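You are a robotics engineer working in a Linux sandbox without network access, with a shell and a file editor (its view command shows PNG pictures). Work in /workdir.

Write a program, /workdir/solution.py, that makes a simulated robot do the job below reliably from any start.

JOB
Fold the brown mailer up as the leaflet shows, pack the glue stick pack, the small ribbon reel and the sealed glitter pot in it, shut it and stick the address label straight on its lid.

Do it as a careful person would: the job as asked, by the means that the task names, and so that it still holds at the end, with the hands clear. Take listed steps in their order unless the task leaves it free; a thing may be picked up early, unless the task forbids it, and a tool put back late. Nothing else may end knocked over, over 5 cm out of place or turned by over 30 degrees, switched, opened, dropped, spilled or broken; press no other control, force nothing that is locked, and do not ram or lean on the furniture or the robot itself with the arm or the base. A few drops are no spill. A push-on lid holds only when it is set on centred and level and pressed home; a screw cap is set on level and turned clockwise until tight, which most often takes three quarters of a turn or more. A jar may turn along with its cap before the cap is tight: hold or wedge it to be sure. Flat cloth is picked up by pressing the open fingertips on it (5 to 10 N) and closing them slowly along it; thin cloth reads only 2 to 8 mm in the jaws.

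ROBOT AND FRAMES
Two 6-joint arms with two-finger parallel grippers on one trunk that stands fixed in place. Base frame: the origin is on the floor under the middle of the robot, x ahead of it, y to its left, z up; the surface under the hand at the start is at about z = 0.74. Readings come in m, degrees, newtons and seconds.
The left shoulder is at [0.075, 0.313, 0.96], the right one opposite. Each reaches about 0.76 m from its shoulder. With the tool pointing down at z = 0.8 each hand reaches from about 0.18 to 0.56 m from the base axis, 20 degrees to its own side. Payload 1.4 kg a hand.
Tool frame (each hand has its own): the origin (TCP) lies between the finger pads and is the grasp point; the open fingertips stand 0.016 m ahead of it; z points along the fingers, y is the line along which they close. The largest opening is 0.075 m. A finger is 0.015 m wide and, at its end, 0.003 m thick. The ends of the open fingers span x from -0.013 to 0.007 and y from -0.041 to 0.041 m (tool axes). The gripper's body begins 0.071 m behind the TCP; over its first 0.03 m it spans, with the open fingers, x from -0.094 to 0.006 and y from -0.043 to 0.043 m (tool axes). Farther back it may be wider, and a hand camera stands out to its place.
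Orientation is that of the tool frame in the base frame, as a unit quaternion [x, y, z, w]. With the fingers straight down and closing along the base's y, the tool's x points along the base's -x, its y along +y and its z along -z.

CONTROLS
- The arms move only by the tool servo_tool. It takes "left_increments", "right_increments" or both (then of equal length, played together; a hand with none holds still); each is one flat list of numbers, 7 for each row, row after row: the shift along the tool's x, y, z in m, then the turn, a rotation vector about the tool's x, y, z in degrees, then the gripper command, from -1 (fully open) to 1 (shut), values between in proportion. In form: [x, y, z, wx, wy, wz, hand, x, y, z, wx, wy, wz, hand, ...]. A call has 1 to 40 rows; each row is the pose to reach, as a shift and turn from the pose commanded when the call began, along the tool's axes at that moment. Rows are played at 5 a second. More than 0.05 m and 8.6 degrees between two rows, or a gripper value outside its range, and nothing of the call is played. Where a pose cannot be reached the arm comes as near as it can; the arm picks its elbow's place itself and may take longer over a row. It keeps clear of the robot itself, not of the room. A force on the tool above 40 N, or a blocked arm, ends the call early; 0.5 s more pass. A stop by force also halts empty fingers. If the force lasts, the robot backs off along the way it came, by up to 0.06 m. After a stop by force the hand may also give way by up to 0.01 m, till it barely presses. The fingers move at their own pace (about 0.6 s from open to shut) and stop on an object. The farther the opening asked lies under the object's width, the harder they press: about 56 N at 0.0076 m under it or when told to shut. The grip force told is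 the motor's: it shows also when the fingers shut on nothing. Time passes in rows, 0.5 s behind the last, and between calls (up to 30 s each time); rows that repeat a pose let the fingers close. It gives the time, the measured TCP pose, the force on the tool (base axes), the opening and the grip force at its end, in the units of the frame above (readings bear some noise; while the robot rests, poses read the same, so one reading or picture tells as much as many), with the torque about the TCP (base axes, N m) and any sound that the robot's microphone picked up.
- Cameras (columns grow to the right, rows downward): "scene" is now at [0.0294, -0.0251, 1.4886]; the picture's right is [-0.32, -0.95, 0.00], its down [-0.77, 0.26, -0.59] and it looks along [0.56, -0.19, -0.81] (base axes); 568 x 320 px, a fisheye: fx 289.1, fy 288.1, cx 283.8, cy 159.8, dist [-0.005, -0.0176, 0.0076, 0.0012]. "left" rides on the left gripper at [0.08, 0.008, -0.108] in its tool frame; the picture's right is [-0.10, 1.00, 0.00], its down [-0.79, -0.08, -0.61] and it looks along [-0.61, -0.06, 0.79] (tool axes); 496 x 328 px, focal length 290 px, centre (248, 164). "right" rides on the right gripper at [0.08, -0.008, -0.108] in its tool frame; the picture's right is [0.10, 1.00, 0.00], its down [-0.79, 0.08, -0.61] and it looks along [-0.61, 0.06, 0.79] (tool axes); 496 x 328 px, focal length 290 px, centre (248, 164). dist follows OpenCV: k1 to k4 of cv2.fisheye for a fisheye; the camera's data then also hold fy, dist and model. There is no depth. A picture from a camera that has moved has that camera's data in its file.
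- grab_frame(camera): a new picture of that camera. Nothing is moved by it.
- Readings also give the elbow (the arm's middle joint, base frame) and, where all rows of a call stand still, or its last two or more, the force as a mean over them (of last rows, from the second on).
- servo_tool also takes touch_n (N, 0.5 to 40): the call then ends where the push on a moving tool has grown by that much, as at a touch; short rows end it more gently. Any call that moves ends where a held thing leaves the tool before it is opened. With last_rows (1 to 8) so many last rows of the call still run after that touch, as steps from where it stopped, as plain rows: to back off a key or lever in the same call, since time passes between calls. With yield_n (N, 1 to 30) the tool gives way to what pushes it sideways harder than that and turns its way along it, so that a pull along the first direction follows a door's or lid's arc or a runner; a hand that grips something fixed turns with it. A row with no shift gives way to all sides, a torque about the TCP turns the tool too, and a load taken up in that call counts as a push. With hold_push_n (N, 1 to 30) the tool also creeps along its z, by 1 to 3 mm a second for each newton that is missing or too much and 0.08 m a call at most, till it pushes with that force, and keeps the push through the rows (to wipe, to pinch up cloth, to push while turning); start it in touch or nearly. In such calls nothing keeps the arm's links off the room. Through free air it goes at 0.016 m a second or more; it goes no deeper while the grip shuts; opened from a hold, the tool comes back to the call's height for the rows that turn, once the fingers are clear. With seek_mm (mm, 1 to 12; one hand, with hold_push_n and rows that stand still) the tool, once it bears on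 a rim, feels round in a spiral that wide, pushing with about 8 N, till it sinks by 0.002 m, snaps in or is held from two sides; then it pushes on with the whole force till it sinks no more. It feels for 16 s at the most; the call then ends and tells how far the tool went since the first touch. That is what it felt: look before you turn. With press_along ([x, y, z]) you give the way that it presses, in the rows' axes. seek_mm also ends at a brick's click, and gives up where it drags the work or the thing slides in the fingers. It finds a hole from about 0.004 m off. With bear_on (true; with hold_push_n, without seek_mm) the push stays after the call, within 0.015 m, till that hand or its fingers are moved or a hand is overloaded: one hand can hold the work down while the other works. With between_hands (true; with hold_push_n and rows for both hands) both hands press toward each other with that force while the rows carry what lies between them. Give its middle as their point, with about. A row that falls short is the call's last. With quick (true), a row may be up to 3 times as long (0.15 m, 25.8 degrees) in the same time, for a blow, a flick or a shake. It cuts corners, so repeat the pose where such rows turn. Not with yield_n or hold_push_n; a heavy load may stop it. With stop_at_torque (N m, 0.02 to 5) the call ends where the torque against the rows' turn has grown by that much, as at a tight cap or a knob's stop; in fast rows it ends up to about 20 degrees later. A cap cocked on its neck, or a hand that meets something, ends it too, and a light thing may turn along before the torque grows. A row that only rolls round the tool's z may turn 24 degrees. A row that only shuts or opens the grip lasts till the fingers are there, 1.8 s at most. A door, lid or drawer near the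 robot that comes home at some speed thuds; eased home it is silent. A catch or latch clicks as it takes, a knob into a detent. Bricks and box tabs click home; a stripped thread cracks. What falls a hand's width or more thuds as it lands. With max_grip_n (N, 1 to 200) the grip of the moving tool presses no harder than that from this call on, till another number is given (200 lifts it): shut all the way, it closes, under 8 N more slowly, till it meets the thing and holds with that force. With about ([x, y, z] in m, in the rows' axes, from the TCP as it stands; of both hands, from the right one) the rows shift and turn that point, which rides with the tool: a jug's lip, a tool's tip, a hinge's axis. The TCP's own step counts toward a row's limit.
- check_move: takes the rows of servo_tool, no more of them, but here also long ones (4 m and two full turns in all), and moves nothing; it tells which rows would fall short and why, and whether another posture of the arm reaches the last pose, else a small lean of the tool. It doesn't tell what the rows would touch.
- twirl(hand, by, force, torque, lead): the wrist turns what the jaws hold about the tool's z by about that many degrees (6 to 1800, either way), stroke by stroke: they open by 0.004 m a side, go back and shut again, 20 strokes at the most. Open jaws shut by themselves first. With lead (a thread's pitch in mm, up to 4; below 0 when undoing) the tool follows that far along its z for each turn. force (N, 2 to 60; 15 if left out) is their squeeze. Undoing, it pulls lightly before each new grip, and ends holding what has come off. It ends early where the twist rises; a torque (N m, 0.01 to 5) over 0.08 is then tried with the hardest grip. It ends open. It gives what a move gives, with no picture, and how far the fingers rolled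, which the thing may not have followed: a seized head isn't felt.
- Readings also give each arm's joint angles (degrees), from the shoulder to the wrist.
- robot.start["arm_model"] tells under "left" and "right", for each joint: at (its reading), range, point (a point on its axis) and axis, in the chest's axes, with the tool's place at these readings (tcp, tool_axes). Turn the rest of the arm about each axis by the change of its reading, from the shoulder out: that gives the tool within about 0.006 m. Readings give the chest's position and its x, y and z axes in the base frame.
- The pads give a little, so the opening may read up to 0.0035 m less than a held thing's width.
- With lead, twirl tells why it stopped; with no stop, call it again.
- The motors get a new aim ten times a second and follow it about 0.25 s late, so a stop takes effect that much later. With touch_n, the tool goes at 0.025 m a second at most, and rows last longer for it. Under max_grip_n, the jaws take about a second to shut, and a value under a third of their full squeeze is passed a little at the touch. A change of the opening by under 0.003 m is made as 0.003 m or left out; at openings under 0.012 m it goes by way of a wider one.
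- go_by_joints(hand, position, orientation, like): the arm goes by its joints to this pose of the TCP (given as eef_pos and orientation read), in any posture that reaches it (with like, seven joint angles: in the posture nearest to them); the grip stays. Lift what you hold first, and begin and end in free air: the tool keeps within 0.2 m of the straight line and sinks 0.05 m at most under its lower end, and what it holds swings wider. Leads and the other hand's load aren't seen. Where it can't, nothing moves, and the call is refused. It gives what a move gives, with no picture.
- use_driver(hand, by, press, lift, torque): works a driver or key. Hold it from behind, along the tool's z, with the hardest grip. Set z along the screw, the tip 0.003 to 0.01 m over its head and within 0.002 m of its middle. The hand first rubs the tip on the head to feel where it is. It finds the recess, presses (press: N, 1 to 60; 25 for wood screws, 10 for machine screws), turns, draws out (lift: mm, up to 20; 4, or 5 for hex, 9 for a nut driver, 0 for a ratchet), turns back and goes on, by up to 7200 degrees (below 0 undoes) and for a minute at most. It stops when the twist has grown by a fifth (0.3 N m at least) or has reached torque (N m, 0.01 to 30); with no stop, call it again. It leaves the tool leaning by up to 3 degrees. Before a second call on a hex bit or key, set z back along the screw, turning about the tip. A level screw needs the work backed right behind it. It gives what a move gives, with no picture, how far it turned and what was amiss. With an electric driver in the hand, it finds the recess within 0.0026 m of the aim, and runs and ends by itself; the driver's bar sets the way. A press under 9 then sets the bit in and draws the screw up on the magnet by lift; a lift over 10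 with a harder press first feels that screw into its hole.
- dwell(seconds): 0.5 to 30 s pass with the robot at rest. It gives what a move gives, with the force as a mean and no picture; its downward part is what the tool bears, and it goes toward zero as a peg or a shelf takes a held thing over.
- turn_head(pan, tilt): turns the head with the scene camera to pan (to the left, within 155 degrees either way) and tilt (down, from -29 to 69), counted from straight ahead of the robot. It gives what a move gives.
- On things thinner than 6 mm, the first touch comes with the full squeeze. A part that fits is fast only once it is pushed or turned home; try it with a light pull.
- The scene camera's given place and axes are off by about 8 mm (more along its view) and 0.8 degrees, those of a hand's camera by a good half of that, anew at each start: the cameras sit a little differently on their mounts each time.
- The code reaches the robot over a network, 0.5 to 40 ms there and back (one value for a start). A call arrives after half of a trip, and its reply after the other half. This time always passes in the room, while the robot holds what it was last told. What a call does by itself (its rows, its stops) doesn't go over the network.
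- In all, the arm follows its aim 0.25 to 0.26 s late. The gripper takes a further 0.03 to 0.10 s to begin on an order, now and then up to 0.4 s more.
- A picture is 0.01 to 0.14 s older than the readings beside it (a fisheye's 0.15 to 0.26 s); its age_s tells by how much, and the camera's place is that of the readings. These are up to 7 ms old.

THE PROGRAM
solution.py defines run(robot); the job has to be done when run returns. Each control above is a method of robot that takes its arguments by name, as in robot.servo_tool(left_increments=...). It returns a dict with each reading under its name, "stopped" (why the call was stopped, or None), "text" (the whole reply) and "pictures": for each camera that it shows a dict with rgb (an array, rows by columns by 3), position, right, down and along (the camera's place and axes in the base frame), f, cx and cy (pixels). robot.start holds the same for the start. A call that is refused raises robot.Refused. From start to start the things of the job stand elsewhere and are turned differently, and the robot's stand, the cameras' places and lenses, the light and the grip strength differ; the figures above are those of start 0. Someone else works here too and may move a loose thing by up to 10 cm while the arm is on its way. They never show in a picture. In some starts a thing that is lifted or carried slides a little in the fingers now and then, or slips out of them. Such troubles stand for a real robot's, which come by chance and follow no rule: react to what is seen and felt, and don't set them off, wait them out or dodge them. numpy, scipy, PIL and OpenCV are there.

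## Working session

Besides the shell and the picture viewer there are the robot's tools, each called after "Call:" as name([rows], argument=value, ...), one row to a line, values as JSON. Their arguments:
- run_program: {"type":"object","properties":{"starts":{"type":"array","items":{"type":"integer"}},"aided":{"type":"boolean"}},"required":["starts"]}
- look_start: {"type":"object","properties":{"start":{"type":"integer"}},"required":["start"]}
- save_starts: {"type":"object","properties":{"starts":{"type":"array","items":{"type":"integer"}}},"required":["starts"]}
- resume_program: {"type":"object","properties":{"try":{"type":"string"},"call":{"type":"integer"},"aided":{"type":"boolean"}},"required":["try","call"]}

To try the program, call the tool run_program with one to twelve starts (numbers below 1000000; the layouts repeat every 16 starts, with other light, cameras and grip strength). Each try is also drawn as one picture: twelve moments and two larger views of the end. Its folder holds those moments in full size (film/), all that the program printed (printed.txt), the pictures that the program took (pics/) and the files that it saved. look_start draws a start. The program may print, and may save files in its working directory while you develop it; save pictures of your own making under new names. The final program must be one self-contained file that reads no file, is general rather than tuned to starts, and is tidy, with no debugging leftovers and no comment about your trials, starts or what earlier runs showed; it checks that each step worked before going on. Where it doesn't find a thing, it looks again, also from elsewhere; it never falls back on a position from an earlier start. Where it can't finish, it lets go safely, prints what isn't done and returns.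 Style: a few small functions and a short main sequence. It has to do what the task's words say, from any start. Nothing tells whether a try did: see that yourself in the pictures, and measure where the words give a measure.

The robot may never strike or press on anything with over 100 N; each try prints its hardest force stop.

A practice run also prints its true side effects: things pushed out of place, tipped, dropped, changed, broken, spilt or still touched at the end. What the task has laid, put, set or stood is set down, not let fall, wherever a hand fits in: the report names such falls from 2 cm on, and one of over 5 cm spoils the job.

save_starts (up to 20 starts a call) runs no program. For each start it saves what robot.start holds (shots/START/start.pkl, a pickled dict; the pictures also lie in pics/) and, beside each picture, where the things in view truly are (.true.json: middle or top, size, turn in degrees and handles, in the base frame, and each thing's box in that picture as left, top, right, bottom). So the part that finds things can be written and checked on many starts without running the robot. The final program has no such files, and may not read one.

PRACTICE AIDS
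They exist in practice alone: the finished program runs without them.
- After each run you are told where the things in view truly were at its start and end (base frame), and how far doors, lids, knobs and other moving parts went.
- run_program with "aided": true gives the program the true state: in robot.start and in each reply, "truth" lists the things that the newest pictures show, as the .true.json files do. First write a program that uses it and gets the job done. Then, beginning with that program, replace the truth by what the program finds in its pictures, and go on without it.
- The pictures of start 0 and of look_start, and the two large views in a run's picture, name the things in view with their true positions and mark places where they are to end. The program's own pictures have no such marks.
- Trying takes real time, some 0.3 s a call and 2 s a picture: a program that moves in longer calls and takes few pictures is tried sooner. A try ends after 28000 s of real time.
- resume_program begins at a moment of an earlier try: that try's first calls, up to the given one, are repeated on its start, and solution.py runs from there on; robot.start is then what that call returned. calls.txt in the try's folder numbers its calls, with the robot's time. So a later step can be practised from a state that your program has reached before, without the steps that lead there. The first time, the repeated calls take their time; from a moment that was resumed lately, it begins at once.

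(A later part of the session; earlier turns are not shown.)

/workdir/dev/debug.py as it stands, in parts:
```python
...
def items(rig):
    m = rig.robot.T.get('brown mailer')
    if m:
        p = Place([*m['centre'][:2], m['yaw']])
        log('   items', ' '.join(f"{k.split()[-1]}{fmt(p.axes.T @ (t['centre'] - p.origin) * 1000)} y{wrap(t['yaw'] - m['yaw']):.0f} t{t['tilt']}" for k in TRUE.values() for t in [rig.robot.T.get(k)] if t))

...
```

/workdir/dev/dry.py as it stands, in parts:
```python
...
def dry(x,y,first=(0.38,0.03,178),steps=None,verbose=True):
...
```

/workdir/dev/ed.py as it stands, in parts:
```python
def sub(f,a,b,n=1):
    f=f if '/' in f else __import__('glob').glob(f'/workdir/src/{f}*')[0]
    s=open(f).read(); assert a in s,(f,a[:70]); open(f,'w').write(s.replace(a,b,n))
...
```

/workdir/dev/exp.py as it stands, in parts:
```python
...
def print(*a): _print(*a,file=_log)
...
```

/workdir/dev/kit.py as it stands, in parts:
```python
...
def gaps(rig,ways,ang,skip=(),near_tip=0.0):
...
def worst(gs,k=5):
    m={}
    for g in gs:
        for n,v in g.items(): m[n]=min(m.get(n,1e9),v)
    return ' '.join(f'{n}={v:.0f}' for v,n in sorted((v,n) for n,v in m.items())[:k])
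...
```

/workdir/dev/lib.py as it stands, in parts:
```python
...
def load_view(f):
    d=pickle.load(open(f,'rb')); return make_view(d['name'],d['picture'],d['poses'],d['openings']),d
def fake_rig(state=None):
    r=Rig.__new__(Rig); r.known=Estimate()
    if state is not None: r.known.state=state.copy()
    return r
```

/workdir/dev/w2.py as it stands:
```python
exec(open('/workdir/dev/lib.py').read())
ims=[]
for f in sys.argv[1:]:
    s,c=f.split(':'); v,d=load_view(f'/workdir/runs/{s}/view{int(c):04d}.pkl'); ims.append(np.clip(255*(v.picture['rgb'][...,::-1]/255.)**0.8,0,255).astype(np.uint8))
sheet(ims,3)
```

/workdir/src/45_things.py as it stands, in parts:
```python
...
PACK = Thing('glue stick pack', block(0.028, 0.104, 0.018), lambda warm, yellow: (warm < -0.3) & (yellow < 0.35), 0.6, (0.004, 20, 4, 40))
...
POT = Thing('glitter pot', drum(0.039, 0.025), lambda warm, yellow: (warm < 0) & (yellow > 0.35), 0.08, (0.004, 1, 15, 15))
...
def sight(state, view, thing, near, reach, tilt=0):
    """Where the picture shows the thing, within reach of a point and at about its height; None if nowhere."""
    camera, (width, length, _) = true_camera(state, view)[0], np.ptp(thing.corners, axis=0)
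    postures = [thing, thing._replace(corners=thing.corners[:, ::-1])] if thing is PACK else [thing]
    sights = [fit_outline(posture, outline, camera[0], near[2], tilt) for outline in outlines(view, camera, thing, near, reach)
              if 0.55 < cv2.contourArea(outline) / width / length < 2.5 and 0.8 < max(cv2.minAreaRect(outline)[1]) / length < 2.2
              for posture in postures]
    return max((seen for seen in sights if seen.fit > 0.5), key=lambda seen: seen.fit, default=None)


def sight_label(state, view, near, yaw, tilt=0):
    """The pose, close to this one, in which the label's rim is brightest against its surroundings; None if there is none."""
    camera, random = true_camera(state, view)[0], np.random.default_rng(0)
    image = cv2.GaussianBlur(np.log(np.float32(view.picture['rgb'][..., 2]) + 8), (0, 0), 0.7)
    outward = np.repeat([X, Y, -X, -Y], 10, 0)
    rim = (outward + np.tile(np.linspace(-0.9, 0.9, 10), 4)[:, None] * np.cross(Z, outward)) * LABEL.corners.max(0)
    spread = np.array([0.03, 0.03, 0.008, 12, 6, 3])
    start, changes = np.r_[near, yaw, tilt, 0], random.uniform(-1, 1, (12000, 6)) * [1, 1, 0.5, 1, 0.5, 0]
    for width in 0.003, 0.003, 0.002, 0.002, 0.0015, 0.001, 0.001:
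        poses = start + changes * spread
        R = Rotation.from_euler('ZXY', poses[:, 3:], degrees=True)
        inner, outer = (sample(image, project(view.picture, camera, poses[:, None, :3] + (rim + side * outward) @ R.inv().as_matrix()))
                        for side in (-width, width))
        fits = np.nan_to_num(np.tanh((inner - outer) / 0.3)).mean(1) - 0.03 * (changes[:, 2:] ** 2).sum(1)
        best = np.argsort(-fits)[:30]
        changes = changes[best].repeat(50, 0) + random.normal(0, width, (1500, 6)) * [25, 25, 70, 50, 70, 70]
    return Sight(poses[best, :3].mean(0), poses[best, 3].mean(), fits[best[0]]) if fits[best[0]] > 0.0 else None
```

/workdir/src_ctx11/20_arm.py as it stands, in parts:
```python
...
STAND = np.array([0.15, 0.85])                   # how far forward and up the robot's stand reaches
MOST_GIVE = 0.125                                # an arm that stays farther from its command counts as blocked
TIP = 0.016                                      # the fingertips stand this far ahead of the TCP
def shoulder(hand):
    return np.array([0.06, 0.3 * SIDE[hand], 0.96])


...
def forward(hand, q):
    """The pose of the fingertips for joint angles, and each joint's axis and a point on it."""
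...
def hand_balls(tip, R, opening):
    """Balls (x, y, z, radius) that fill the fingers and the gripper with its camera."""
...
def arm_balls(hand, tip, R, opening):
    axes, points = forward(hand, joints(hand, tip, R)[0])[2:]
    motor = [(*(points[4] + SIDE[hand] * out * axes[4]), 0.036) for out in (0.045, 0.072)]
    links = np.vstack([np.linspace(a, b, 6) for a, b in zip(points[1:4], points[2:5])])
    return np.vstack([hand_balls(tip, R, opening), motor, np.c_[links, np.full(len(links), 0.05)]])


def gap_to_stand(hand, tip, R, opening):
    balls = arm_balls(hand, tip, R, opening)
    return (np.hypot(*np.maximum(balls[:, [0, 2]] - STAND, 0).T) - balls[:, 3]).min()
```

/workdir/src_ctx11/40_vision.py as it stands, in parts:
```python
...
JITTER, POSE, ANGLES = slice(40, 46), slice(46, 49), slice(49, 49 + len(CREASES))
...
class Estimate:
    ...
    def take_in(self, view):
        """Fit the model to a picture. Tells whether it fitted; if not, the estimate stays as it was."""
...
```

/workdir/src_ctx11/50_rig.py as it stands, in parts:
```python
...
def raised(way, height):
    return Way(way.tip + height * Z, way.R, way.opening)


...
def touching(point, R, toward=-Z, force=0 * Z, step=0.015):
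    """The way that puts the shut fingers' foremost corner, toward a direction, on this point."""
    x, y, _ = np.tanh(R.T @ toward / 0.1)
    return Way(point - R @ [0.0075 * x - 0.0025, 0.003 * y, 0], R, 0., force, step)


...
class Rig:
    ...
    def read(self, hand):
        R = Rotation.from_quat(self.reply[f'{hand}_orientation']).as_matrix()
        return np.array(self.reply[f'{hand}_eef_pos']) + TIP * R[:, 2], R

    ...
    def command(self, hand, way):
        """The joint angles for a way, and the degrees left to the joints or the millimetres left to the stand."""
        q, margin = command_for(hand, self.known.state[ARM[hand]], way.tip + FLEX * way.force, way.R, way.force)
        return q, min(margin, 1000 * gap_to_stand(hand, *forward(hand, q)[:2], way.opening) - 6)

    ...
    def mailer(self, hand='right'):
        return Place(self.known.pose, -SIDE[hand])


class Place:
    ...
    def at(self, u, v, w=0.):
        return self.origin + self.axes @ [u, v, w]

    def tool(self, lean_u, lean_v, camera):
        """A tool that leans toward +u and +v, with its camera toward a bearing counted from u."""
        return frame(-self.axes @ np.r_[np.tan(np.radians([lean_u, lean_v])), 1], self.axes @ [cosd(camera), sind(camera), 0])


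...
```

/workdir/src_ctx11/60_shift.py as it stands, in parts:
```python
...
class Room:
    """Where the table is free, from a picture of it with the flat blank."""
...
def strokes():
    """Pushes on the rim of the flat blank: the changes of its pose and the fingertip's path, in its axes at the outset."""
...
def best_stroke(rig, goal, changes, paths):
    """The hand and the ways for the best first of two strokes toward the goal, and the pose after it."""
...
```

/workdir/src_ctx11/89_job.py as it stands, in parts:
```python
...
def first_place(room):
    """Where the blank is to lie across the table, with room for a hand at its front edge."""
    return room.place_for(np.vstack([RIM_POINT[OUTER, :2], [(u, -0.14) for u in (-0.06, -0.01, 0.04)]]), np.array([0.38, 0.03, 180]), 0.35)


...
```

```bash
cd /workdir; cat src/75_sides.py; sed -n 1,50p src/60_shift.py
```

```text
# ---------------------------------------------------------------- rolling the side walls

def jaws(mailer, inner, outer, push=(0, 0), v=-11, forward=29):
    """The way that puts the two fingertips at these places (u, w, in mm) and pushes with this force (u, w)."""
    (u, w), (du, dw) = np.add(inner, outer) / 2000, np.subtract(outer, inner)
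    return Way(mailer.at(u, v / 1000, w), mailer.tool(np.degrees(np.arctan2(-dw, du)), -forward, 270), np.hypot(du, dw) / 1000,
               push[0] * mailer.u + push[1] * Z, 0.01)


def start_side(rig, hand):
    """Hold a side wall down and tip the mailer toward it by the front wall, which leaves the side standing off the table."""
    mailer, lifter, hinge = rig.mailer(hand), OTHER[hand], Hinge(rig, f'{hand} outer')
    hold = touching(mailer.at(0.13, -0.025, 0.003), mailer.tool(25, -32, 270))
    turns = [spin(angle * np.cross(Z, mailer.u)) for angle in np.linspace(0, 40, 6)]
    for lean in 40, 47:
        tip, R = mailer.at(-0.045, -0.0515, 0.033), mailer.tool(-lean, 0, 180)
        ways = [Way(hinge.point + turn @ (tip - hinge.point), turn @ R, step=0.015) for turn in turns]
        if rig.reaches(lifter, ways):
            break
    beside = ways[0]._replace(opening=0.035)
    rig.arrive({hand: [raised(hold, 0.09), raised(hold, 0.012)], lifter: [raised(beside, 0.07), beside]})
    press(rig, hand, hold, 15)
    if rig.grip(lifter, 0) < 0.001:
        raise Trouble('the front wall was missed')
    rig.move({lifter: [way._replace(force=Z) for way in ways]})
    rig.wait(10)
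    rig.move({lifter: ways[:2:-1]})
    let_go(rig, {hand: hold})
    rig.move({lifter: ways[2::-1]})
    rig.grip(lifter, beside.opening)
    let_go(rig, {lifter: beside}, 0.07)
    rig.known.expect(hinge.crease, 23, 5)


def raise_side(rig, hand):
    """Put a pad under the edge of the side wall and lift it nearly upright."""
    over = lambda mailer: Way(mailer.at(0.176, -0.02, 0.012), mailer.tool(8, -20, 270), 0.06)
    rig.arrive({hand: [raised(over(rig.mailer(hand)), 0.09)]})
    rig.glance(hand)
    mailer, hinge = rig.mailer(hand), Hinge(rig, f'{hand} outer', -0.02)

    def way(angle, lean, opening, newtons=1.5):
        R, normal = mailer.tool(lean, -20, 270), hinge.along(angle + 90)
        pad = hinge.point + 0.092 * hinge.along(angle) - (HALF_CARD + 0.0165 * np.tan(np.radians(max(0, 90 - lean - angle)))) * normal
        return Way(pad - opening / 2 * hinge.outer(R), R, opening, newtons * normal, 0.012)

    rig.arrive({hand: [raised(over(mailer), 0.012)]})
    rig.move({hand: [way(22, 22, 0.06, 0), way(30, 32, 0.055), way(45, 35, 0.045), way(60, 25, 0.035), way(78, 5, 0.03), way(60, 25, 0.03, 0.5)]})


def crease_top(rig, hand):
    """Take the inner wall up to the outer one between the jaws, and bend the stiff crease there alone."""
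    mailer, hinge = rig.mailer(hand), Hinge(rig, f'{hand} outer', -0.024)

    def way(outer, top, depth, opening=0., newtons=0.):
        tip = hinge.point + 0.053 * hinge.along(outer) + depth * hinge.along(outer + top)
        return Way(tip, mailer.tool(90 - outer - top, -20, 270), opening, newtons * hinge.along(outer + 90), 0.01)

    rig.move({hand: [way(42, 4, 0.03, 0.03), way(42, 2, 0.0025, 0.03)]})
    if rig.grip(hand, 0) < 0.001:
        raise Trouble('the side wall was missed')
    for outer, top, n in (34, 20, -1.5), (24, 45, -2.5), (14, 78, -2.5):
        rig.move({hand: [way(outer, top, 0.003, 0, n)]})
    rig.move({hand: [way(40, 42, 0.003)]})
    rig.grip(hand, 0.025)
    rig.arrive({hand: [way(40, 42, 0.07, 0.025)]})
    rig.known.expect(f'{hand} outer', 40, 5)
    rig.known.expect(f'{hand} top', 42, 3)


def roll_side(rig, hand):
    """Lead the inner wall over the ears and down, till its foot is between the jaws."""
    mailer = rig.mailer(hand)
    way = lambda *args: jaws(mailer, *args)
    first = way((186, 48), (195, 44))
    rig.arrive({hand: [raised(first, 0.065), first]})
    rig.move({hand: [way((160, 57), (170, 52)), way((135, 74), (153, 66)), way((108, 80), (135, 66), (-1, -0.5)), way((84, 68), (132, 32), (-1, -2))]})
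    for step in (way((68, 70), (107, 36), (-2, -2)), way((54, 68), (91, 38), (-3, -2)), way((49, 52), (91, 30), (-1, -4)),
                 way((49, 30), (91, 22), (0, -3.5)), way((49, 14), (91, 14), (0, -2))):
        rig.move({hand: [step]})
        if (rig.pose(hand)[0] - step.tip) @ mailer.u > 0.02:
            raise Trouble('the side wall jammed')


def seat_tab(rig, hand):
    """Pinch the inner wall's foot to the outer wall, then draw it down so that its tab enters the slot. Tells where the wall stands."""
    mailer, clicks = rig.mailer(hand), rig.clicks
    way = lambda *args: jaws(mailer, *args)
    for push in (6, -7), (7, -9), (5, -11):
        shut, drawn = way((81, 15), (91, 15))._replace(opening=0.), way((81, 13), (97, 13), push)
        step_through(rig, hand, [way((60, 14), (91, 14)), shut])
        wall = (rig.pose(hand)[0] - mailer.origin) @ mailer.u - 0.001
        step_through(rig, hand, [drawn._replace(opening=0.), drawn, way((77, 11), (93, 11))])
        if rig.clicks > clicks:
            break
    last = way((72, 11), (98, 11))
    rig.grip(hand, last.opening)
    rig.arrive({hand: [backed(last, 0.075)]})
    return wall


def click_tab(rig, hand, wall):
    mailer = rig.mailer(hand)
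    top = touching(mailer.at(wall - 0.001, -0.005, 0.058), mailer.tool(0, -29, 270))
    rig.arrive({hand: [raised(top, 0.025), raised(top, 0.012)]})
    press(rig, hand, top, 9)
    let_go(rig, {hand: top}, 0.04)


# ---------------------------------------------------------------- sliding the blank about

class Room:
    """Where the table is free, from a picture of it with the flat blank."""
    CELL, CORNER = 0.004, np.array([0.1, -0.6])

    def __init__(self, state, view):
        cells = np.stack(np.meshgrid(np.arange(190), np.arange(300), indexing='ij'), -1) * self.CELL + self.CORNER
        table, camera, mailer = np.dstack([cells, np.full(cells.shape[:2], TABLE)]), true_camera(state, view)[0], Place(state[POSE])
        pixels = project(view.picture, camera, table)
        light = np.log(np.nan_to_num(sample(view.light, pixels)) + 10)
        tint = np.nan_to_num(sample(view.brown / (view.light + 10), pixels))
        hidden = cv2.dilate(np.uint8(panel_at((table - mailer.origin) @ mailer.axes) >= 0), np.ones((7, 7))) > 0
        hidden |= behind_arms(state, view, camera[0], table.reshape(-1, 3)).reshape(hidden.shape)
        middle = ~hidden & (np.linalg.norm(cells - [0.45, -0.05], axis=2) < 0.25)
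        plain = (np.abs(tint - np.median(tint[middle])) < 0.1) & (np.abs(light - np.median(light[middle])) < 0.5)
        plain &= np.hypot(*np.gradient(cv2.GaussianBlur(light, (0, 0), 0.7))) < 0.05
        on_table = (plain & ~hidden)[:, 75:225].sum(1) > 0.4 * (~hidden)[:, 75:225].sum(1)
        first = min(60, np.convolve(on_table, np.ones(6), 'valid').argmax())
        taken = ~plain & ~hidden
        taken[:first + 4] = False
        taken = cv2.morphologyEx(np.uint8(taken), cv2.MORPH_OPEN, np.ones((2, 2)))
        self.edge = self.CORNER[0] + first * self.CELL
        self.distance = (cv2.distanceTransform(1 - taken, cv2.DIST_L2, 5) - cv2.distanceTransform(taken, cv2.DIST_L2, 5)) * self.CELL

    def clearance(self, points):
        cell = np.int32(np.clip((points[..., :2] - self.CORNER) / self.CELL + 0.5, 0, np.array(self.distance.shape) - 1))
        return self.distance[cell[..., 0], cell[..., 1]]

    def gap(self, balls):
        """How far these balls stay from what stands about: the label's feeder on the right, low things on the left."""
        above = balls[:, 2] - TABLE - np.where(balls[:, 1] < 0, 0.078, 0.04)
        return (np.hypot(np.maximum(0, self.clearance(balls)), np.maximum(0, above)) - balls[:, 3]).min()

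    def place_for(self, outline, wish, nearest):
        """The pose like the one wished, and no nearer than an x, at which these points (u, v) are clear of other things."""
        places = np.array([(x, y) for x in np.arange(max(nearest, self.edge + 0.07), 0.45, 0.005) for y in np.arange(-0.16, 0.08, 0.005)])
        lack = np.maximum(0, 0.02 - self.clearance(places[:, None] + outline @ spin(wish[2] * Z)[:2, :2].T))
        return np.r_[places[np.argmin(np.linalg.norm(places - wish[:2], axis=1) + 20 * lack.mean(1) + 5 * lack.max(1))], wish[2]]


OUTER = np.flatnonzero(np.all([panel_at(RIM_POINT + 0.02 * RIM_OUT @ spin(a * Z)) < 0 for a in (-50, 0, 50)], axis=0))
CENTRE = np.r_[np.argwhere(PANEL_MAP >= 0).mean(0)[::-1] / 1000 - 0.3, 0]
DRAG_RADIUS = 0.115  # the mean distance of the blank's friction from its centre


def followed(poses, changes):
    """Poses, or points, after changes that are given in the poses' own axes."""
```

```bash
cd /workdir; sed -n 50,135p src/60_shift.py; grep -n "turn_flat\|look scene\|TROUB\|== s" runs/096_start4/log.txt | sed -n 3,28p | cut -c1-140
```

```text
    """Poses, or points, after changes that are given in the poses' own axes."""
    shift = (changes[..., 0] + 1j * changes[..., 1]) * np.exp(1j * np.radians(poses[..., 2]))
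    return poses + np.stack(np.broadcast_arrays(shift.real, shift.imag, changes[..., 2]), -1)


def strokes():
    """Pushes on the rim of the flat blank: the changes of its pose and the fingertip's path, in its axes at the outset."""
    changes, paths = [], []
    for k in OUTER[::3]:
        for push in -RIM_OUT[k] @ np.array([spin(a * Z) for a in (-10, 0, 10)]):
            lever = np.cross(RIM_POINT[k] - CENTRE, push)[2] + 1e-6
            pole = CENTRE + np.cross(Z, push) * DRAG_RADIUS ** 2 / lever
            reach = np.linalg.norm(RIM_POINT[k] - pole) * np.sign(lever)
            for length in (length for length in (0.025, 0.05, 0.08, 0.12, 0.17, 0.23) if length < 0.09 + abs(lever)):
                changes.append(followed(pole + np.outer(np.linspace(0, np.degrees(length / reach), 7), Z), -pole))
                point = RIM_POINT[k] * [1, 1, 0]
                paths.append(np.vstack([point + 0.014 * RIM_OUT[k], followed(changes[-1], point + 0.004 * RIM_OUT[k])]))
    return np.array(changes), np.array(paths)


def misses(poses, goal):
    """How far poses are from the goal, with a degree of yaw counted as 1.5 mm."""
    return np.hypot(np.linalg.norm((followed(poses, CENTRE) - followed(goal, CENTRE))[..., :2], axis=-1), 0.0015 * wrap(poses[..., 2] - goal[2]))


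def lean_for(hand, tips):
    """How far a tool has to lean to reach these points of the table."""
    return np.interp(np.linalg.norm(tips[..., :2] - shoulder(hand)[:2], axis=-1), (0.43, 0.6, 0.62), (0, 40, 90))


def stroke_costs(room, pose, changes, paths):
    """What speaks against each stroke: other things in the way, the table's edge, and a leaning finger that would dig in."""
    rims, tips = followed(followed(pose, changes[:, ::2, None]), RIM_POINT[OUTER[::3]] * [1, 1, 0]), followed(pose, paths)[..., :2]
    clear = np.minimum(room.clearance(rims), rims[..., 0] - STAND[0]).min(2)
    pushes, awkward = unit(np.gradient(tips, axis=1)), []
    for hand in SIDE:
        lean = lean_for(hand, tips).max(1)
        awkward.append((lean > 40) | (sind(lean) * (pushes * unit(tips - shoulder(hand)[:2])).sum(2).max(1) > 0.3))
    barred = np.all(awkward, axis=0) | (room.clearance(tips).min(1) < 0.035) | (tips[..., 0].min(1) < max(room.edge + 0.02, 0.25))
    return barred + 10 * np.maximum(0, np.minimum(0.01, clear[:, 0]) - clear.min(1))


def stroke_ways(rig, path):
    """A hand and its ways along this path on the table; None if neither can follow it."""
    tips = followed(rig.known.pose, path) * [1, 1, 0] + TABLE * Z
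    for hand in sorted(SIDE, key=lambda hand: lean_for(hand, tips).max()):
        for roll in 90, -90:
            ways = [touching(tip, from_shoulder(hand, tip, min(40, lean_for(hand, tips).max()), 0, roll), force=1.8 * push - 1.5 * Z, step=0.006)
                    for tip, push in zip(tips, unit(np.gradient(tips, axis=0)))]
            if (all(way.R[:, 2] @ (way.force * [1, 1, 0]) < 0.6 and rig.room.gap(hand_balls(*way[:3])[2:]) > 0.008 for way in ways)
                    and rig.reaches(hand, [raised(ways[0], 0.03), ways[0], ways[4], ways[-1], raised(ways[-1], 0.03)])):
                return hand, ways


def best_stroke(rig, goal, changes, paths):
    """The hand and the ways for the best first of two strokes toward the goal, and the pose after it."""
    ends, costs = followed(rig.known.pose, changes[:, -1]), stroke_costs(rig.room, rig.known.pose, changes, paths)
    tried, plans = [], []
    for k in np.argsort(costs + misses(ends, goal)):
        if len(plans) < 16 and costs[k] < 1 and all(misses(end, ends[k]) > 0.2 * misses(rig.known.pose, ends[k]) + 0.005 for end in tried):
            plan = stroke_ways(rig, paths[k])
            if plan:
                later = misses(followed(ends[k], changes[::3, -1]), goal) + stroke_costs(rig.room, ends[k], changes[::3], paths[::3])
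                plans.append((costs[k] + 0.3 * misses(ends[k], goal) + min(misses(ends[k], goal), later.min() + 0.01), *plan, ends[k]))
                tried.append(ends[k])
    if not plans:
        raise Trouble('the blank is out of reach')
    return min(plans, key=lambda plan: plan[0])[1:]


def turn_flat_blank(rig, goal):
    """Push the blank by its rim till it lies near the goal."""
    pushes = strokes()
    for count in range(12):
        if misses(rig.known.pose, goal) < 0.018 + 0.002 * count:
            return
        hand, ways, end = best_stroke(rig, goal, *pushes)
        come_down(rig, {hand: ways[0]})
        rig.move({hand: [raised(ways[0], -0.003)._replace(step=0.004)]})
        floor = (rig.pose(hand)[0] - ways[0].tip) * Z
        rig.known.reset(POSE, end, (0.01, 0.01, 5))
        rig.move({hand: [way._replace(tip=way.tip + floor) for way in ways]})
        let_go(rig, {hand: ways[-1]}, 0.06)
        park(rig, hand)
        locate(rig)
    raise Trouble('the blank could not be turned')
24:== s0: call 27, t=0 s, real 86 s
27:29 turn_flat_blank: l(-86 227 -1) e(-2 2 1) F(-2 1 9) w0 | (392 -23 741) 8 t0 
28:31 turn_flat_blank: l(-120 202 -1) e(-44 -26 -0) F(-6 -5 12) w0 | (419 -56 742) -28 t0 
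30:34   look scene ok n238 0.95  (419 -61 -35)  | (423 -60 742) -35 t0 
32:36 turn_flat_blank: r(156 67 3) e(1 4 5) F(-0 -2 1) w0 | (423 -60 742) -35 t0 
33:38 turn_flat_blank: r(151 56 3) e(-1 1 0) F(0 2 1) w0 | (307 -56 742) -84 t0 
35:41   look scene ok n238 0.93  (306 -55 -85)  | (307 -56 742) -84 t0 
37:43 turn_flat_blank: r(213 -3 1) e(-0 -0 4) F(-1 -1 7) w0 | (307 -56 742) -84 t0 
38:44 turn_flat_blank: r(200 -1 2) e(-3 1 1) F(1 1 2) w0 | (297 6 742) -94 t0 
40:47   look scene ok n238 0.92  (297 6 -95)  | (297 6 742) -94 t0 
44:   TROUBLE a move ended early: out of reach
46:53   look scene ok n238 0.93  (297 6 -95)  | (297 6 742) -94 t0 
53:   TROUBLE a move ended early: out of reach
55:59   look scene ok n238 0.94  (298 6 -95)  | (297 6 742) -94 t0 
60:61 turn_flat_blank: l(-191 -58 -1) e(-1 -1 2) F(-0 -3 9) w0 | (297 6 742) -94 t0 
61:63 turn_flat_blank: l(-176 -68 -1) e(15 -18 0) F(3 -4 6) w0 | (363 -3 742) -126 t0 
63:66   look scene ok n238 0.95  (364 -2 -126)  | (363 -3 742) -126 t0 
65:68 turn_flat_blank: r(-92 224 4) e(-1 0 5) F(6 -3 5) w0 | (363 -3 742) -126 t0 
66:69 turn_flat_blank: r(-83 225 6) e(-3 3 2) F(-1 1 2) w0 | (342 -12 742) -147 t0 
68:72   look scene ok n238 0.89  (344 -10 -147)  | (342 -12 742) -147 t0 
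70:74 turn_flat_blank: r(132 100 2) e(1 -0 5) F(2 -1 7) w0 | (342 -12 742) -147 t0 
71:75 turn_flat_blank: r(126 91 2) e(-0 -1 1) F(-0 2 3) w0 | (369 50 742) -165 t0 
73:78   look scene ok n239 0.90  (372 51 -165)  | (369 51 742) -165 t0 
75:80 turn_flat_blank: l(-152 -59 -0) e(0 -1 2) F(2 -1 2) w0 | (369 51 742) -165 t0 
76:81 turn_flat_blank: l(-154 -42 0) e(-2 7 0) F(1 -1 0) w0 | (382 26 742) -178 t0 
78:84   look scene ok n237 0.93  (385 27 -178)  | (382 26 742) -178 t0 
```

```bash
cd /workdir; python3 dev/w2.py 096_start11:$(ls runs/096_start11/view012[4-6].pkl | sed 's/.*view0\(...\).pkl/\1/' | tr '\n' ' ' | sed 's/ $//; s/ / 096_start11:/g')
```

```text
(no output)
```

View /workdir/v/a.png

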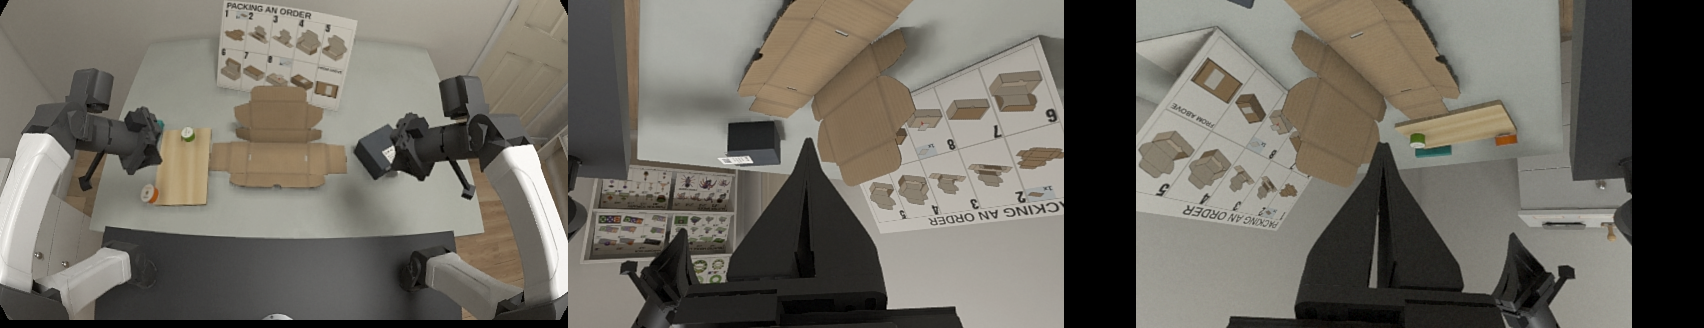

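```bash
cd /workdir; cat dev/dry.py dev/dry2.py
```

```text
"""Kinematic dry run of the job: reach, and clearance of free-air paths."""
exec(open('/workdir/dev/kit.py').read())
import traceback
class Fake:
    class Refused(Exception): pass
    def __init__(s):
        s.P={'left':(np.array([.3,.55,.957]),DOWN.copy()),'right':(np.array([.27,-.07,1.]),DOWN.copy())}; s.w={h:OPEN for h in SIDE}; s.start=s.reply(); s.trace=[]; s.t=0; s.calls=0
    def reply(s):
        r={'stopped':None,'text':'click'}
        for h,(p,R) in s.P.items(): r[h+'_eef_pos']=p; r[h+'_orientation']=Rotation.from_matrix(R).as_quat(); r[h+'_grip_width']=max(s.w[h],0.002)
        return r
    def servo_tool(s,**k):
        for h in SIDE:
            if h+'_increments' in k:
                rows=np.reshape(k[h+'_increments'],(-1,7)); p,R=s.P[h]; s.P[h]=p+R@rows[-1,:3],R@spin(rows[-1,3:6]); s.w[h]=(1-rows[-1,6])/2*OPEN
        s.t+=len(rows)/5+.5; s.calls+=1
        return s.reply()
    def dwell(s,seconds): s.t+=seconds; return s.reply()
    def turn_head(s,**k): return s.reply()
def dry(x,y,first=(0.38,0.03,178),steps=None,verbose=True):
    rig=Rig(Fake()); rig.known.state[POSE]=first; true={h:Way(*rig.read(h),OPEN) for h in SIDE}; rec=[]
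    rig.room=type('R',(),dict(edge=0.2,place_for=lambda s,o,w,n:np.array([*first[:2],first[2]]) if w[2]==180 else np.array([x,y,-90.])))()
    rig.look=lambda c:True; rig.pose=lambda h:(true[h].tip+FLEX*true[h].force,true[h].R)
    def move(paths,**o):
        who=[f.name for f in traceback.extract_stack()[:-1] if f.name not in ('arrive','move','step_through','come_down','press','let_go','bend','trace','bear')][-1]
        ang=dict(zip(CREASES,rig.known.state[ANGLES]))
        for ways in zip(*paths.values()):
            before=dict(true); true.update(zip(paths,ways)); rec.append((cur[0],who,list(paths),before,dict(true),ang,rig.known.pose))
        try: Rig.move(rig,paths,**o)
        except Trouble as t: print('  !!',cur[0],who,t,{h:[round(rig.command(h,w)[1]) for w in ws] for h,ws in paths.items()})
    rig.move=move; globals()['survey']=lambda rig,c:park(rig,*SIDE); globals()['locate']=lambda rig:rig.mailer()
    cur=['init']; park(rig,*SIDE,wide=True); park(rig,*SIDE)
    def fake_pick(rig,thing): true['left']=Way(np.array([.45,.3,.83]),leaning(180,22)); rig.aim['left']=rig.command('left',true['left'])[0]; rig.width=lambda h:0.03; rig.load['left']=22
    globals()['pick']=fake_pick; globals()['peel_label']=lambda rig:35
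    rig.spot=lambda cam,th,near,*a:Sight(np.array(near),-90,1)
    for st in JOB:
        cur[0]=st.name; st.action(rig,*st.arguments); park(rig,*SIDE)
    return rig,rec
if __name__=='__main__':
    x,y=map(float,sys.argv[1:3]); rig,rec=dry(x,y); print('time',rig.robot.t,'calls',rig.robot.calls)
    last={h:None for h in SIDE}; env={'left':[], 'right':[]}
    for step,who,hands,a,b,ang,pose in rec:
        rig.known.state[POSE]=pose
        for h in hands:
            ts=np.linspace(0,1,9); ws=[Way(a[h].tip+(b[h].tip-a[h].tip)*t,a[h].R@spin(spin_between(a[h].R,b[h].R)*t),b[h].opening) for t in ts]
            if abs(wrap(pose[2]+90))<1 and 'pack' not in step:
                for w in ws[::4]:
                    S=solids(h,w)[0]; q=(S[:,:3]-rig.mailer().origin)@rig.mailer().axes
                    for side,top,sg in ('right',0.078,1),('left',0.04,-1):
                        r=np.sqrt(np.maximum(0,S[:,3]**2-np.maximum(0,q[:,2]-top)**2)); ok=q[:,2]-S[:,3]<top
                        if ok.any(): k=np.argmax(np.where(ok,sg*q[:,0]+r,-1)); env[side].append((round(1000*(sg*q[k,0]+r[k])),round(1000*q[k,1]),who))
            if max(a[h].tip[2],b[h].tip[2])>0.985 and np.linalg.norm(a[h].tip-b[h].tip)>0.01:
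                gs=[gaps(rig,{h:w,OTHER[h]:b[OTHER[h]] if OTHER[h] not in hands else Way(a[OTHER[h]].tip+(b[OTHER[h]].tip-a[OTHER[h]].tip)*t,b[OTHER[h]].R)},ang) for w,t in zip(ws,ts)]
                gs=[{k:v for k,v in g.items() if not k.startswith(OTHER[h][0]+':')} for g in gs]
                if score(gs)<15: print(step,'|',who,h,worst(gs,3))
    for side in env:
        best={}
        for u,v,who in env[side]: best[who]=max(best.get(who,(0,0)),(u,v))
        print(side,sorted(best.items(),key=lambda t:-t[1][0])[:5])
"""Dry run: adaptation angles, arm-arm margins and clearance from the layout's things."""
exec(open('/workdir/dev/dry.py').read().split("if __name__")[0])
L=pickle.load(open('/workdir/dev/layouts.pkl','rb'))
def room_of(s):
    fs=sorted(glob.glob(f'/workdir/runs/*_start{s}/mark_s0.pkl'))
    if fs:
        d=pickle.load(open(fs[-1],'rb')); v=load_view(sorted(glob.glob(fs[-1][:-11]+'view*'))[0])[0]; return Room(d['state'],v),d['state']
    r=pickle.load(open(f'/workdir/shots/{s}/start.pkl','rb')); v=view_of(dict(read=r,cam='scene',pic=r['pictures']['scene'])); k=Estimate(); m=L[s]['brown mailer']
    k.reset(POSE,[*m['centre'][:2],m['yaw']],(.01,.01,3)); k.take_in(v); return Room(k.state,v),k.state
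def report(rig,rec,room=None,layout=None):
    adapt={}; arm={}; hit={}
    for step,who,hands,a,b,ang,pose in rec:
        key=('L' if 'left' in step else 'R' if 'right' in step else '')+who
        rig.known.state[POSE]=pose; c=dict(b)
        for h in hands:
            try: c[h]=rig.adapted(h,b[h]); adapt[key+':'+h[0]]=max(adapt.get(key+':'+h[0],0),np.linalg.norm(spin_between(b[h].R,c[h].R)))
            except Trouble: adapt[key+':'+h[0]]=99
            if room is not None and 'pack' not in step and 'label' not in step:
                for t in .33,.66,1:
                    B=hand_balls(a[h].tip+(b[h].tip-a[h].tip)*t,a[h].R@spin(spin_between(a[h].R,c[h].R)*t),b[h].opening); up=B[:,2]-TABLE
                    g=np.hypot(room.clearance(B),np.maximum(0,up-np.where(B[:,1]<pose[1],0.075,0.012)))-B[:,3]
                    if g.min()<0.012: k=key+':'+h[0]+('F' if B[g.argmin(),1]<pose[1] else 'B'); hit[k]=min(hit.get(k,1),g.min())
                    for n in 'glue stick pack','small ribbon reel','sealed glitter pot':
                        it=L[layout][n]; d=Place([*it['centre'][:2],it['yaw']]); q=(B[:,:3]-d.origin)@d.axes
                        flat=np.hypot(*np.maximum(0,np.abs(q[:,:2])-np.array(it['size'][:2])/2).T) if 'pack' in n else np.maximum(0,np.hypot(*q[:,:2].T)-it['size'][0]/2)
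                        g=np.hypot(flat,np.maximum(0,B[:,2]-it['foot_top_z'][1]))-B[:,3]
                        if g.min()<0.012: k=key+':'+h[0]+n.split()[-1]; hit[k]=min(hit.get(k,1),g.min())
        if np.linalg.norm(c['left'].tip-c['right'].tip)<0.35:
            C={h:forward(h,rig.command(h,w)[0]) for h,w in c.items()}; Bc={h:arm_balls(h,*C[h][:2],0.) for h in c}
            g=min(1000*np.linalg.norm(C['left'][3][4]-C['right'][3][4])-155,1000*min(np.min(np.linalg.norm(Bc[p][-12:,None,:3]-Bc[q][None,18:,:3],axis=2)-Bc[q][None,18:,3]) for p,q in (('left','right'),('right','left')))-75)
            arm[key]=min(arm.get(key,99),g)
    print('  adapt',' '.join(f'{k}={v:.0f}' for k,v in adapt.items() if v>3),'| arm',' '.join(f'{k}={v:.0f}' for k,v in arm.items() if v<0),'| hit',' '.join(f'{k}={1000*v:.0f}' for k,v in hit.items() if v<0.006))
if __name__=='__main__':
    if sys.argv[1]=='grid':
        for spec in sys.argv[2:]:
            x,y,x1,y1=map(float,spec.split(',')); print(spec); report(*dry(x,y,(x1,y1,178)))
    else:
        for s in map(int,sys.argv[1:]):
            room,state=room_of(s); g1,g2=first_place(room),second_place(room); print(s,g1[:2],g2[:2]); report(*dry(*g2[:2],g1),room,s%16)
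```

```bash
cd /workdir; python3 - <<'E'
exec(open('/workdir/dev/ed.py').read())
# --- arms: give, body
sub('20',"MOST_GIVE = 0.125 ","MOST_GIVE = 0.109 ")
sub('20','''def gap_to_stand(hand, tip, R, opening):
    balls = arm_balls(hand, tip, R, opening)
    return (np.hypot(*np.maximum(balls[:, [0, 2]] - STAND, 0).T) - balls[:, 3]).min()''','''def gap_to_body(hand, tip, R, opening):
    """How far the arm stays from the stand, and the hand from its shoulder."""
    arm, gripper = arm_balls(hand, tip, R, opening), hand_balls(tip, R, opening)
    return min((np.hypot(*np.maximum(arm[:, [0, 2]] - STAND, 0).T) - arm[:, 3]).min(),
               (np.linalg.norm(gripper[:, :2] - shoulder(hand)[:2], axis=1) - gripper[:, 3]).min() - 0.065)''')
sub('50','gap_to_stand','gap_to_body')
sub('50','millimetres left to the stand','millimetres left to the body')
# --- label sighting
sub('45',"if fits[best[0]] > 0.0 else None","if fits[best[0]] > 0.62 else None")
sub('45','''    postures = [thing, thing._replace(corners=thing.corners[:, ::-1])] if thing is PACK else [thing]
''','''    postures = [thing] + [thing._replace(corners=thing.corners[:, ::-1], spread=PACK.spread)] * (thing in (PACK, POT))
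''')
E
grep -n "gap_to_stand" -r src dev/*.py | head; grep -n "tilt" src/45_things.py src/50_rig.py | head -20; python3 dev/dry.py 0.41 -0.04 2>&1 | tail -3; python3 dev/dry2.py 11
```

```text
dev/k26.py:9:            o.append(f'{mg:4.0f}j{j}/{1000*gap_to_stand("right",*low[:3]):3.0f}')
dev/w3.py:13:    print(k,tip*1000,joints('right',tip,R)[0],'stand %.0f'%(1000*gap_to_stand('right',tip,R,OPEN)),'axis %.0f'%(1000*g[i]),i,b[i]*1000)
src/45_things.py:67:def fit_outline(thing, outline, eye, height, tilt):
src/45_things.py:70:    start, ring = np.r_[middle, height, (angle + 90 * (size[0] > size[1])) % 180 - 180, tilt, 0], np.vstack([outline, outline[:1]])
src/45_things.py:84:def sight(state, view, thing, near, reach, tilt=0):
src/45_things.py:88:    sights = [fit_outline(posture, outline, camera[0], near[2], tilt) for outline in outlines(view, camera, thing, near, reach)
src/45_things.py:94:def sight_label(state, view, near, yaw, tilt=0):
src/45_things.py:101:    start, changes = np.r_[near, yaw, tilt, 0], random.uniform(-1, 1, (12000, 6)) * [1, 1, 0.5, 1, 0.5, 0]
src/50_rig.py:151:    def turn_head(self, pan, tilt):
src/50_rig.py:152:        if np.abs(np.subtract(self.head, (pan, tilt))).max() > 1:
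src/50_rig.py:153:            self.reply, self.head = self.robot.turn_head(pan=float(pan), tilt=float(tilt)), (pan, tilt)
src/50_rig.py:169:    def spot(self, camera, thing, near, reach, tilt=0):
src/50_rig.py:170:        return sight(self.known.state, self.view(camera), thing, np.asarray(near), reach, tilt)
src/50_rig.py:196:def leaning(heading, lean, tilt=0):
src/50_rig.py:197:    """A tool that leans toward its camera, which points to this heading, and is tilted about that direction."""
src/50_rig.py:198:    return spin(heading * Z) @ spin(tilt * X) @ Place([0, 0, 0]).tool(lean, 0, 0)
src/50_rig.py:257:    for pan, tilt in (0, 62), (-12, 58), (12, 58):
src/50_rig.py:258:        rig.turn_head(pan, tilt)
sticking the label on | park right r:joint=15 r:stand=45 r:Rtop=64
left [('raise_side', (218, -33)), ('bend_ear', (195, 14)), ('crease_top', (171, -37)), ('start_side', (170, -53)), ('roll_side', (147, -23))]
right [('bend_ear', (247, 93)), ('raise_side', (241, -43)), ('crease_top', (238, -37)), ('bend_front_wall', (237, 34)), ('roll_side', (235, -40))]
11 [0.37 0.05] [0.42 0.01]
  adapt  | arm  | hit bend_front_wall:rF=-14 Rbend_ear:rF=-18 Rraise_side:rF=-12 Rcrease_top:rF=-10 Rroll_side:rF=-1
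```

```bash
cd /workdir; grep -n "^def " dev/kit.py; sed -i 's/gap_to_stand/gap_to_body/' dev/kit.py; cat > dev/w5.py <<'E'
exec(open('/workdir/dev/dry.py').read().split("if __name__")[0])
rig,rec=dry(0.42,0.01)
rec=[r for r in rec if r[1]=='bend_front_wall']
ang=dict(rec[0][5]); ang.update({'back':76,'left back ear':-25,'right back ear':-25}); rig.known.state[POSE]=rec[0][6]; m=rig.mailer()
lefts=[r[4]['left'] for r in rec]
def env(w):
    B=hand_balls(*w[:3]); q=(B[:,:3]-m.origin)@m.axes; r=np.sqrt(np.maximum(0,B[:,3]**2-np.maximum(0,q[:,2]-.076)**2)); return round(1000*np.where(r>0,q[:,0]+r,0).max())
for lean,lv,cam in (35,-3,179),(30,-3,179),(25,-3,179),(35,-3,160),(35,-3,200),(35,-3,220),(32,-3,235),(35,-10,250),(38,0,140):
    hold=touching(m.at(0.082,0.022,0.003),m.tool(lean,lv,cam)); C=forward('right',rig.command('right',hold._replace(force=-20*Z))[0])
    j=min(1000*np.linalg.norm(forward('left',rig.command('left',l)[0])[3][4]-C[3][4])-155 for l in lefts)
    gs=[gaps(rig,{'left':l,'right':hold},{**ang,'front':20}) for l in lefts[3:]]; gs=[{k:v for k,v in g.items() if not k.startswith('l:') and k not in('r:base','r:table','r:Router')} for g in gs]
    print(lean,lv,cam,'env',env(hold),[env(hold._replace(tip=hold.tip+o*m.u+h*Z)) for o,h in ((.04,.06),(.02,.03),(.015,.06),(0,.03))],'j5 %.0f'%j,worst(gs,4))
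E
python3 dev/w5.py; python3 -c "
import pickle; L=pickle.load(open('/workdir/dev/layouts.pkl','rb')); print({k:(v['centre'],v['yaw']) for k,v in L[11].items() if 'label' in k or 'feed' in k})"
```

```text
3:def panel_distance(k,P):
6:def tiny(n): return n.replace('right ', 'R').replace('left ', 'L').replace(' ear', 'E')
9:def finger_points(opening):
18:def solids(hand,way):
22:def angles_of(d): return [d.get(n,d.get(n.split(' ',1)[-1] if ' ' in n else n,0)) for n in CREASES]
23:def gaps(rig,ways,ang,skip=(),near_tip=0.0):
43:def worst(gs,k=5):
48:def score(gs): return min(min(g.values()) for g in gs)
49:def draw(rig,ways,ang,views=((-90,0),(0,0),(-90,89)),sc=900,size=(330,330)):
60:def posed(x=0.39,y=-0.03,yaw=-90,**ang):
62:def envelope(rig,hand,way):
66:def intrusion(rig,hand,way,ang,name,side=-1,beyond=0.012):
72:def optimise(f,x0,sig,n=300,seed=0):
78:def soft(gs):
35 -3 179 env 218 [217, 237, 192, 217] j5 88 r:joint=10 r:Rwing=15 hands=17 r:RbackE=23
30 -3 179 env 213 [154, 229, 129, 209] j5 75 r:joint=9 r:Rwing=11 hands=16 wrists=21
25 -3 179 env 207 [150, 213, 125, 193] j5 62 r:joint=8 r:Rwing=8 wrists=14 hands=15
35 -3 160 env 219 [218, 239, 193, 219] j5 79 r:joint=-15 hands=17 r:flap=17 r:lid=18
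35 -3 200 env 219 [216, 239, 191, 219] j5 90 hands=-22 wrists=3 r:Rwing=10 r:RbackE=21
35 -3 220 env 214 [175, 233, 150, 213] j5 88 hands=-29 wrists=4 r:Rwing=4 r:RbackE=13
32 -3 235 env 203 [151, 215, 126, 195] j5 78 hands=-17 r:Rwing=-6 r:RbackE=7 wrists=7
35 -10 250 env 200 [151, 186, 126, 166] j5 74 r:Rwing=-5 hands=-3 r:RbackE=7 r:back=15
38 0 140 env 215 [211, 235, 186, 215] j5 78 r:joint=-38 r:Rwing=-3 r:lid=11 r:flap=14
{'address label': ([0.387, -0.323, 0.815], -59.0), 'label feeder': ([0.426, -0.299, 0.777], -59.0)}
```

```bash
cd /workdir; cat > dev/w6.py <<'E'
exec(open('/workdir/dev/lib.py').read())
np.set_printoptions(precision=0)
v,d=load_view('/workdir/runs/096_start4/view0047.pkl'); m=pickle.load(open('/workdir/runs/096_start4/mark_s0.pkl','rb'))
rig=fake_rig(d['state']); rig.known.covariance=d['covariance']; rig.known.take_in(v); rig.room=Room.__new__(Room); vars(rig.room).update(m['room'])
print(rig.known.pose*[1000,1000,1],rig.room.edge)
hand,ways,end=best_stroke(rig,first_place(rig.room),*strokes())
for h in .09,.034,.012,0:
    w=raised(ways[0],h); q,mg=rig.command(hand,w); tip,R=forward(hand,q)[:2]; b=arm_balls(hand,tip,R,0); g=np.hypot(*np.maximum(b[:, [0, 2]] - STAND, 0).T) - b[:, 3]
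    print(hand,h,tip*1000,q,round(mg),[(i,round(1000*g[i]),b[i]*1000) for i in np.argsort(g)[:2]])
print(R.round(2)*100)
E
python3 dev/w6.py
```

```text
[297.   6. -95.] 0.2
left 0.09 [252. 179. 832.] [ 43.  -4. 141.  40.  90. -77.] 34 [(np.int64(8), 56, array([204., 136., 902.,  19.])), (np.int64(29), 60, array([ 75., 286., 960.,  50.]))]
left 0.034 [252. 178. 776.] [ 44.   6. 147.  23.  90. -77.] 17 [(np.int64(22), 23, array([186., 130., 877.,  22.])), (np.int64(8), 35, array([204., 135., 846.,  19.]))]
left 0.012 [252. 178. 754.] [ 44.  11. 148.  16.  90. -77.] 8 [(np.int64(22), 14, array([186., 130., 855.,  22.])), (np.int64(20), 30, array([202., 158., 854.,  22.]))]
left 0 [252. 178. 742.] [ 44.  14. 149.  12.  90. -77.] 8 [(np.int64(22), 14, array([186., 130., 842.,  22.])), (np.int64(20), 30, array([202., 158., 842.,  22.]))]
[[  51.   86.    6.]
 [  86.  -51.   -5.]
 [  -1.    8. -100.]]
```

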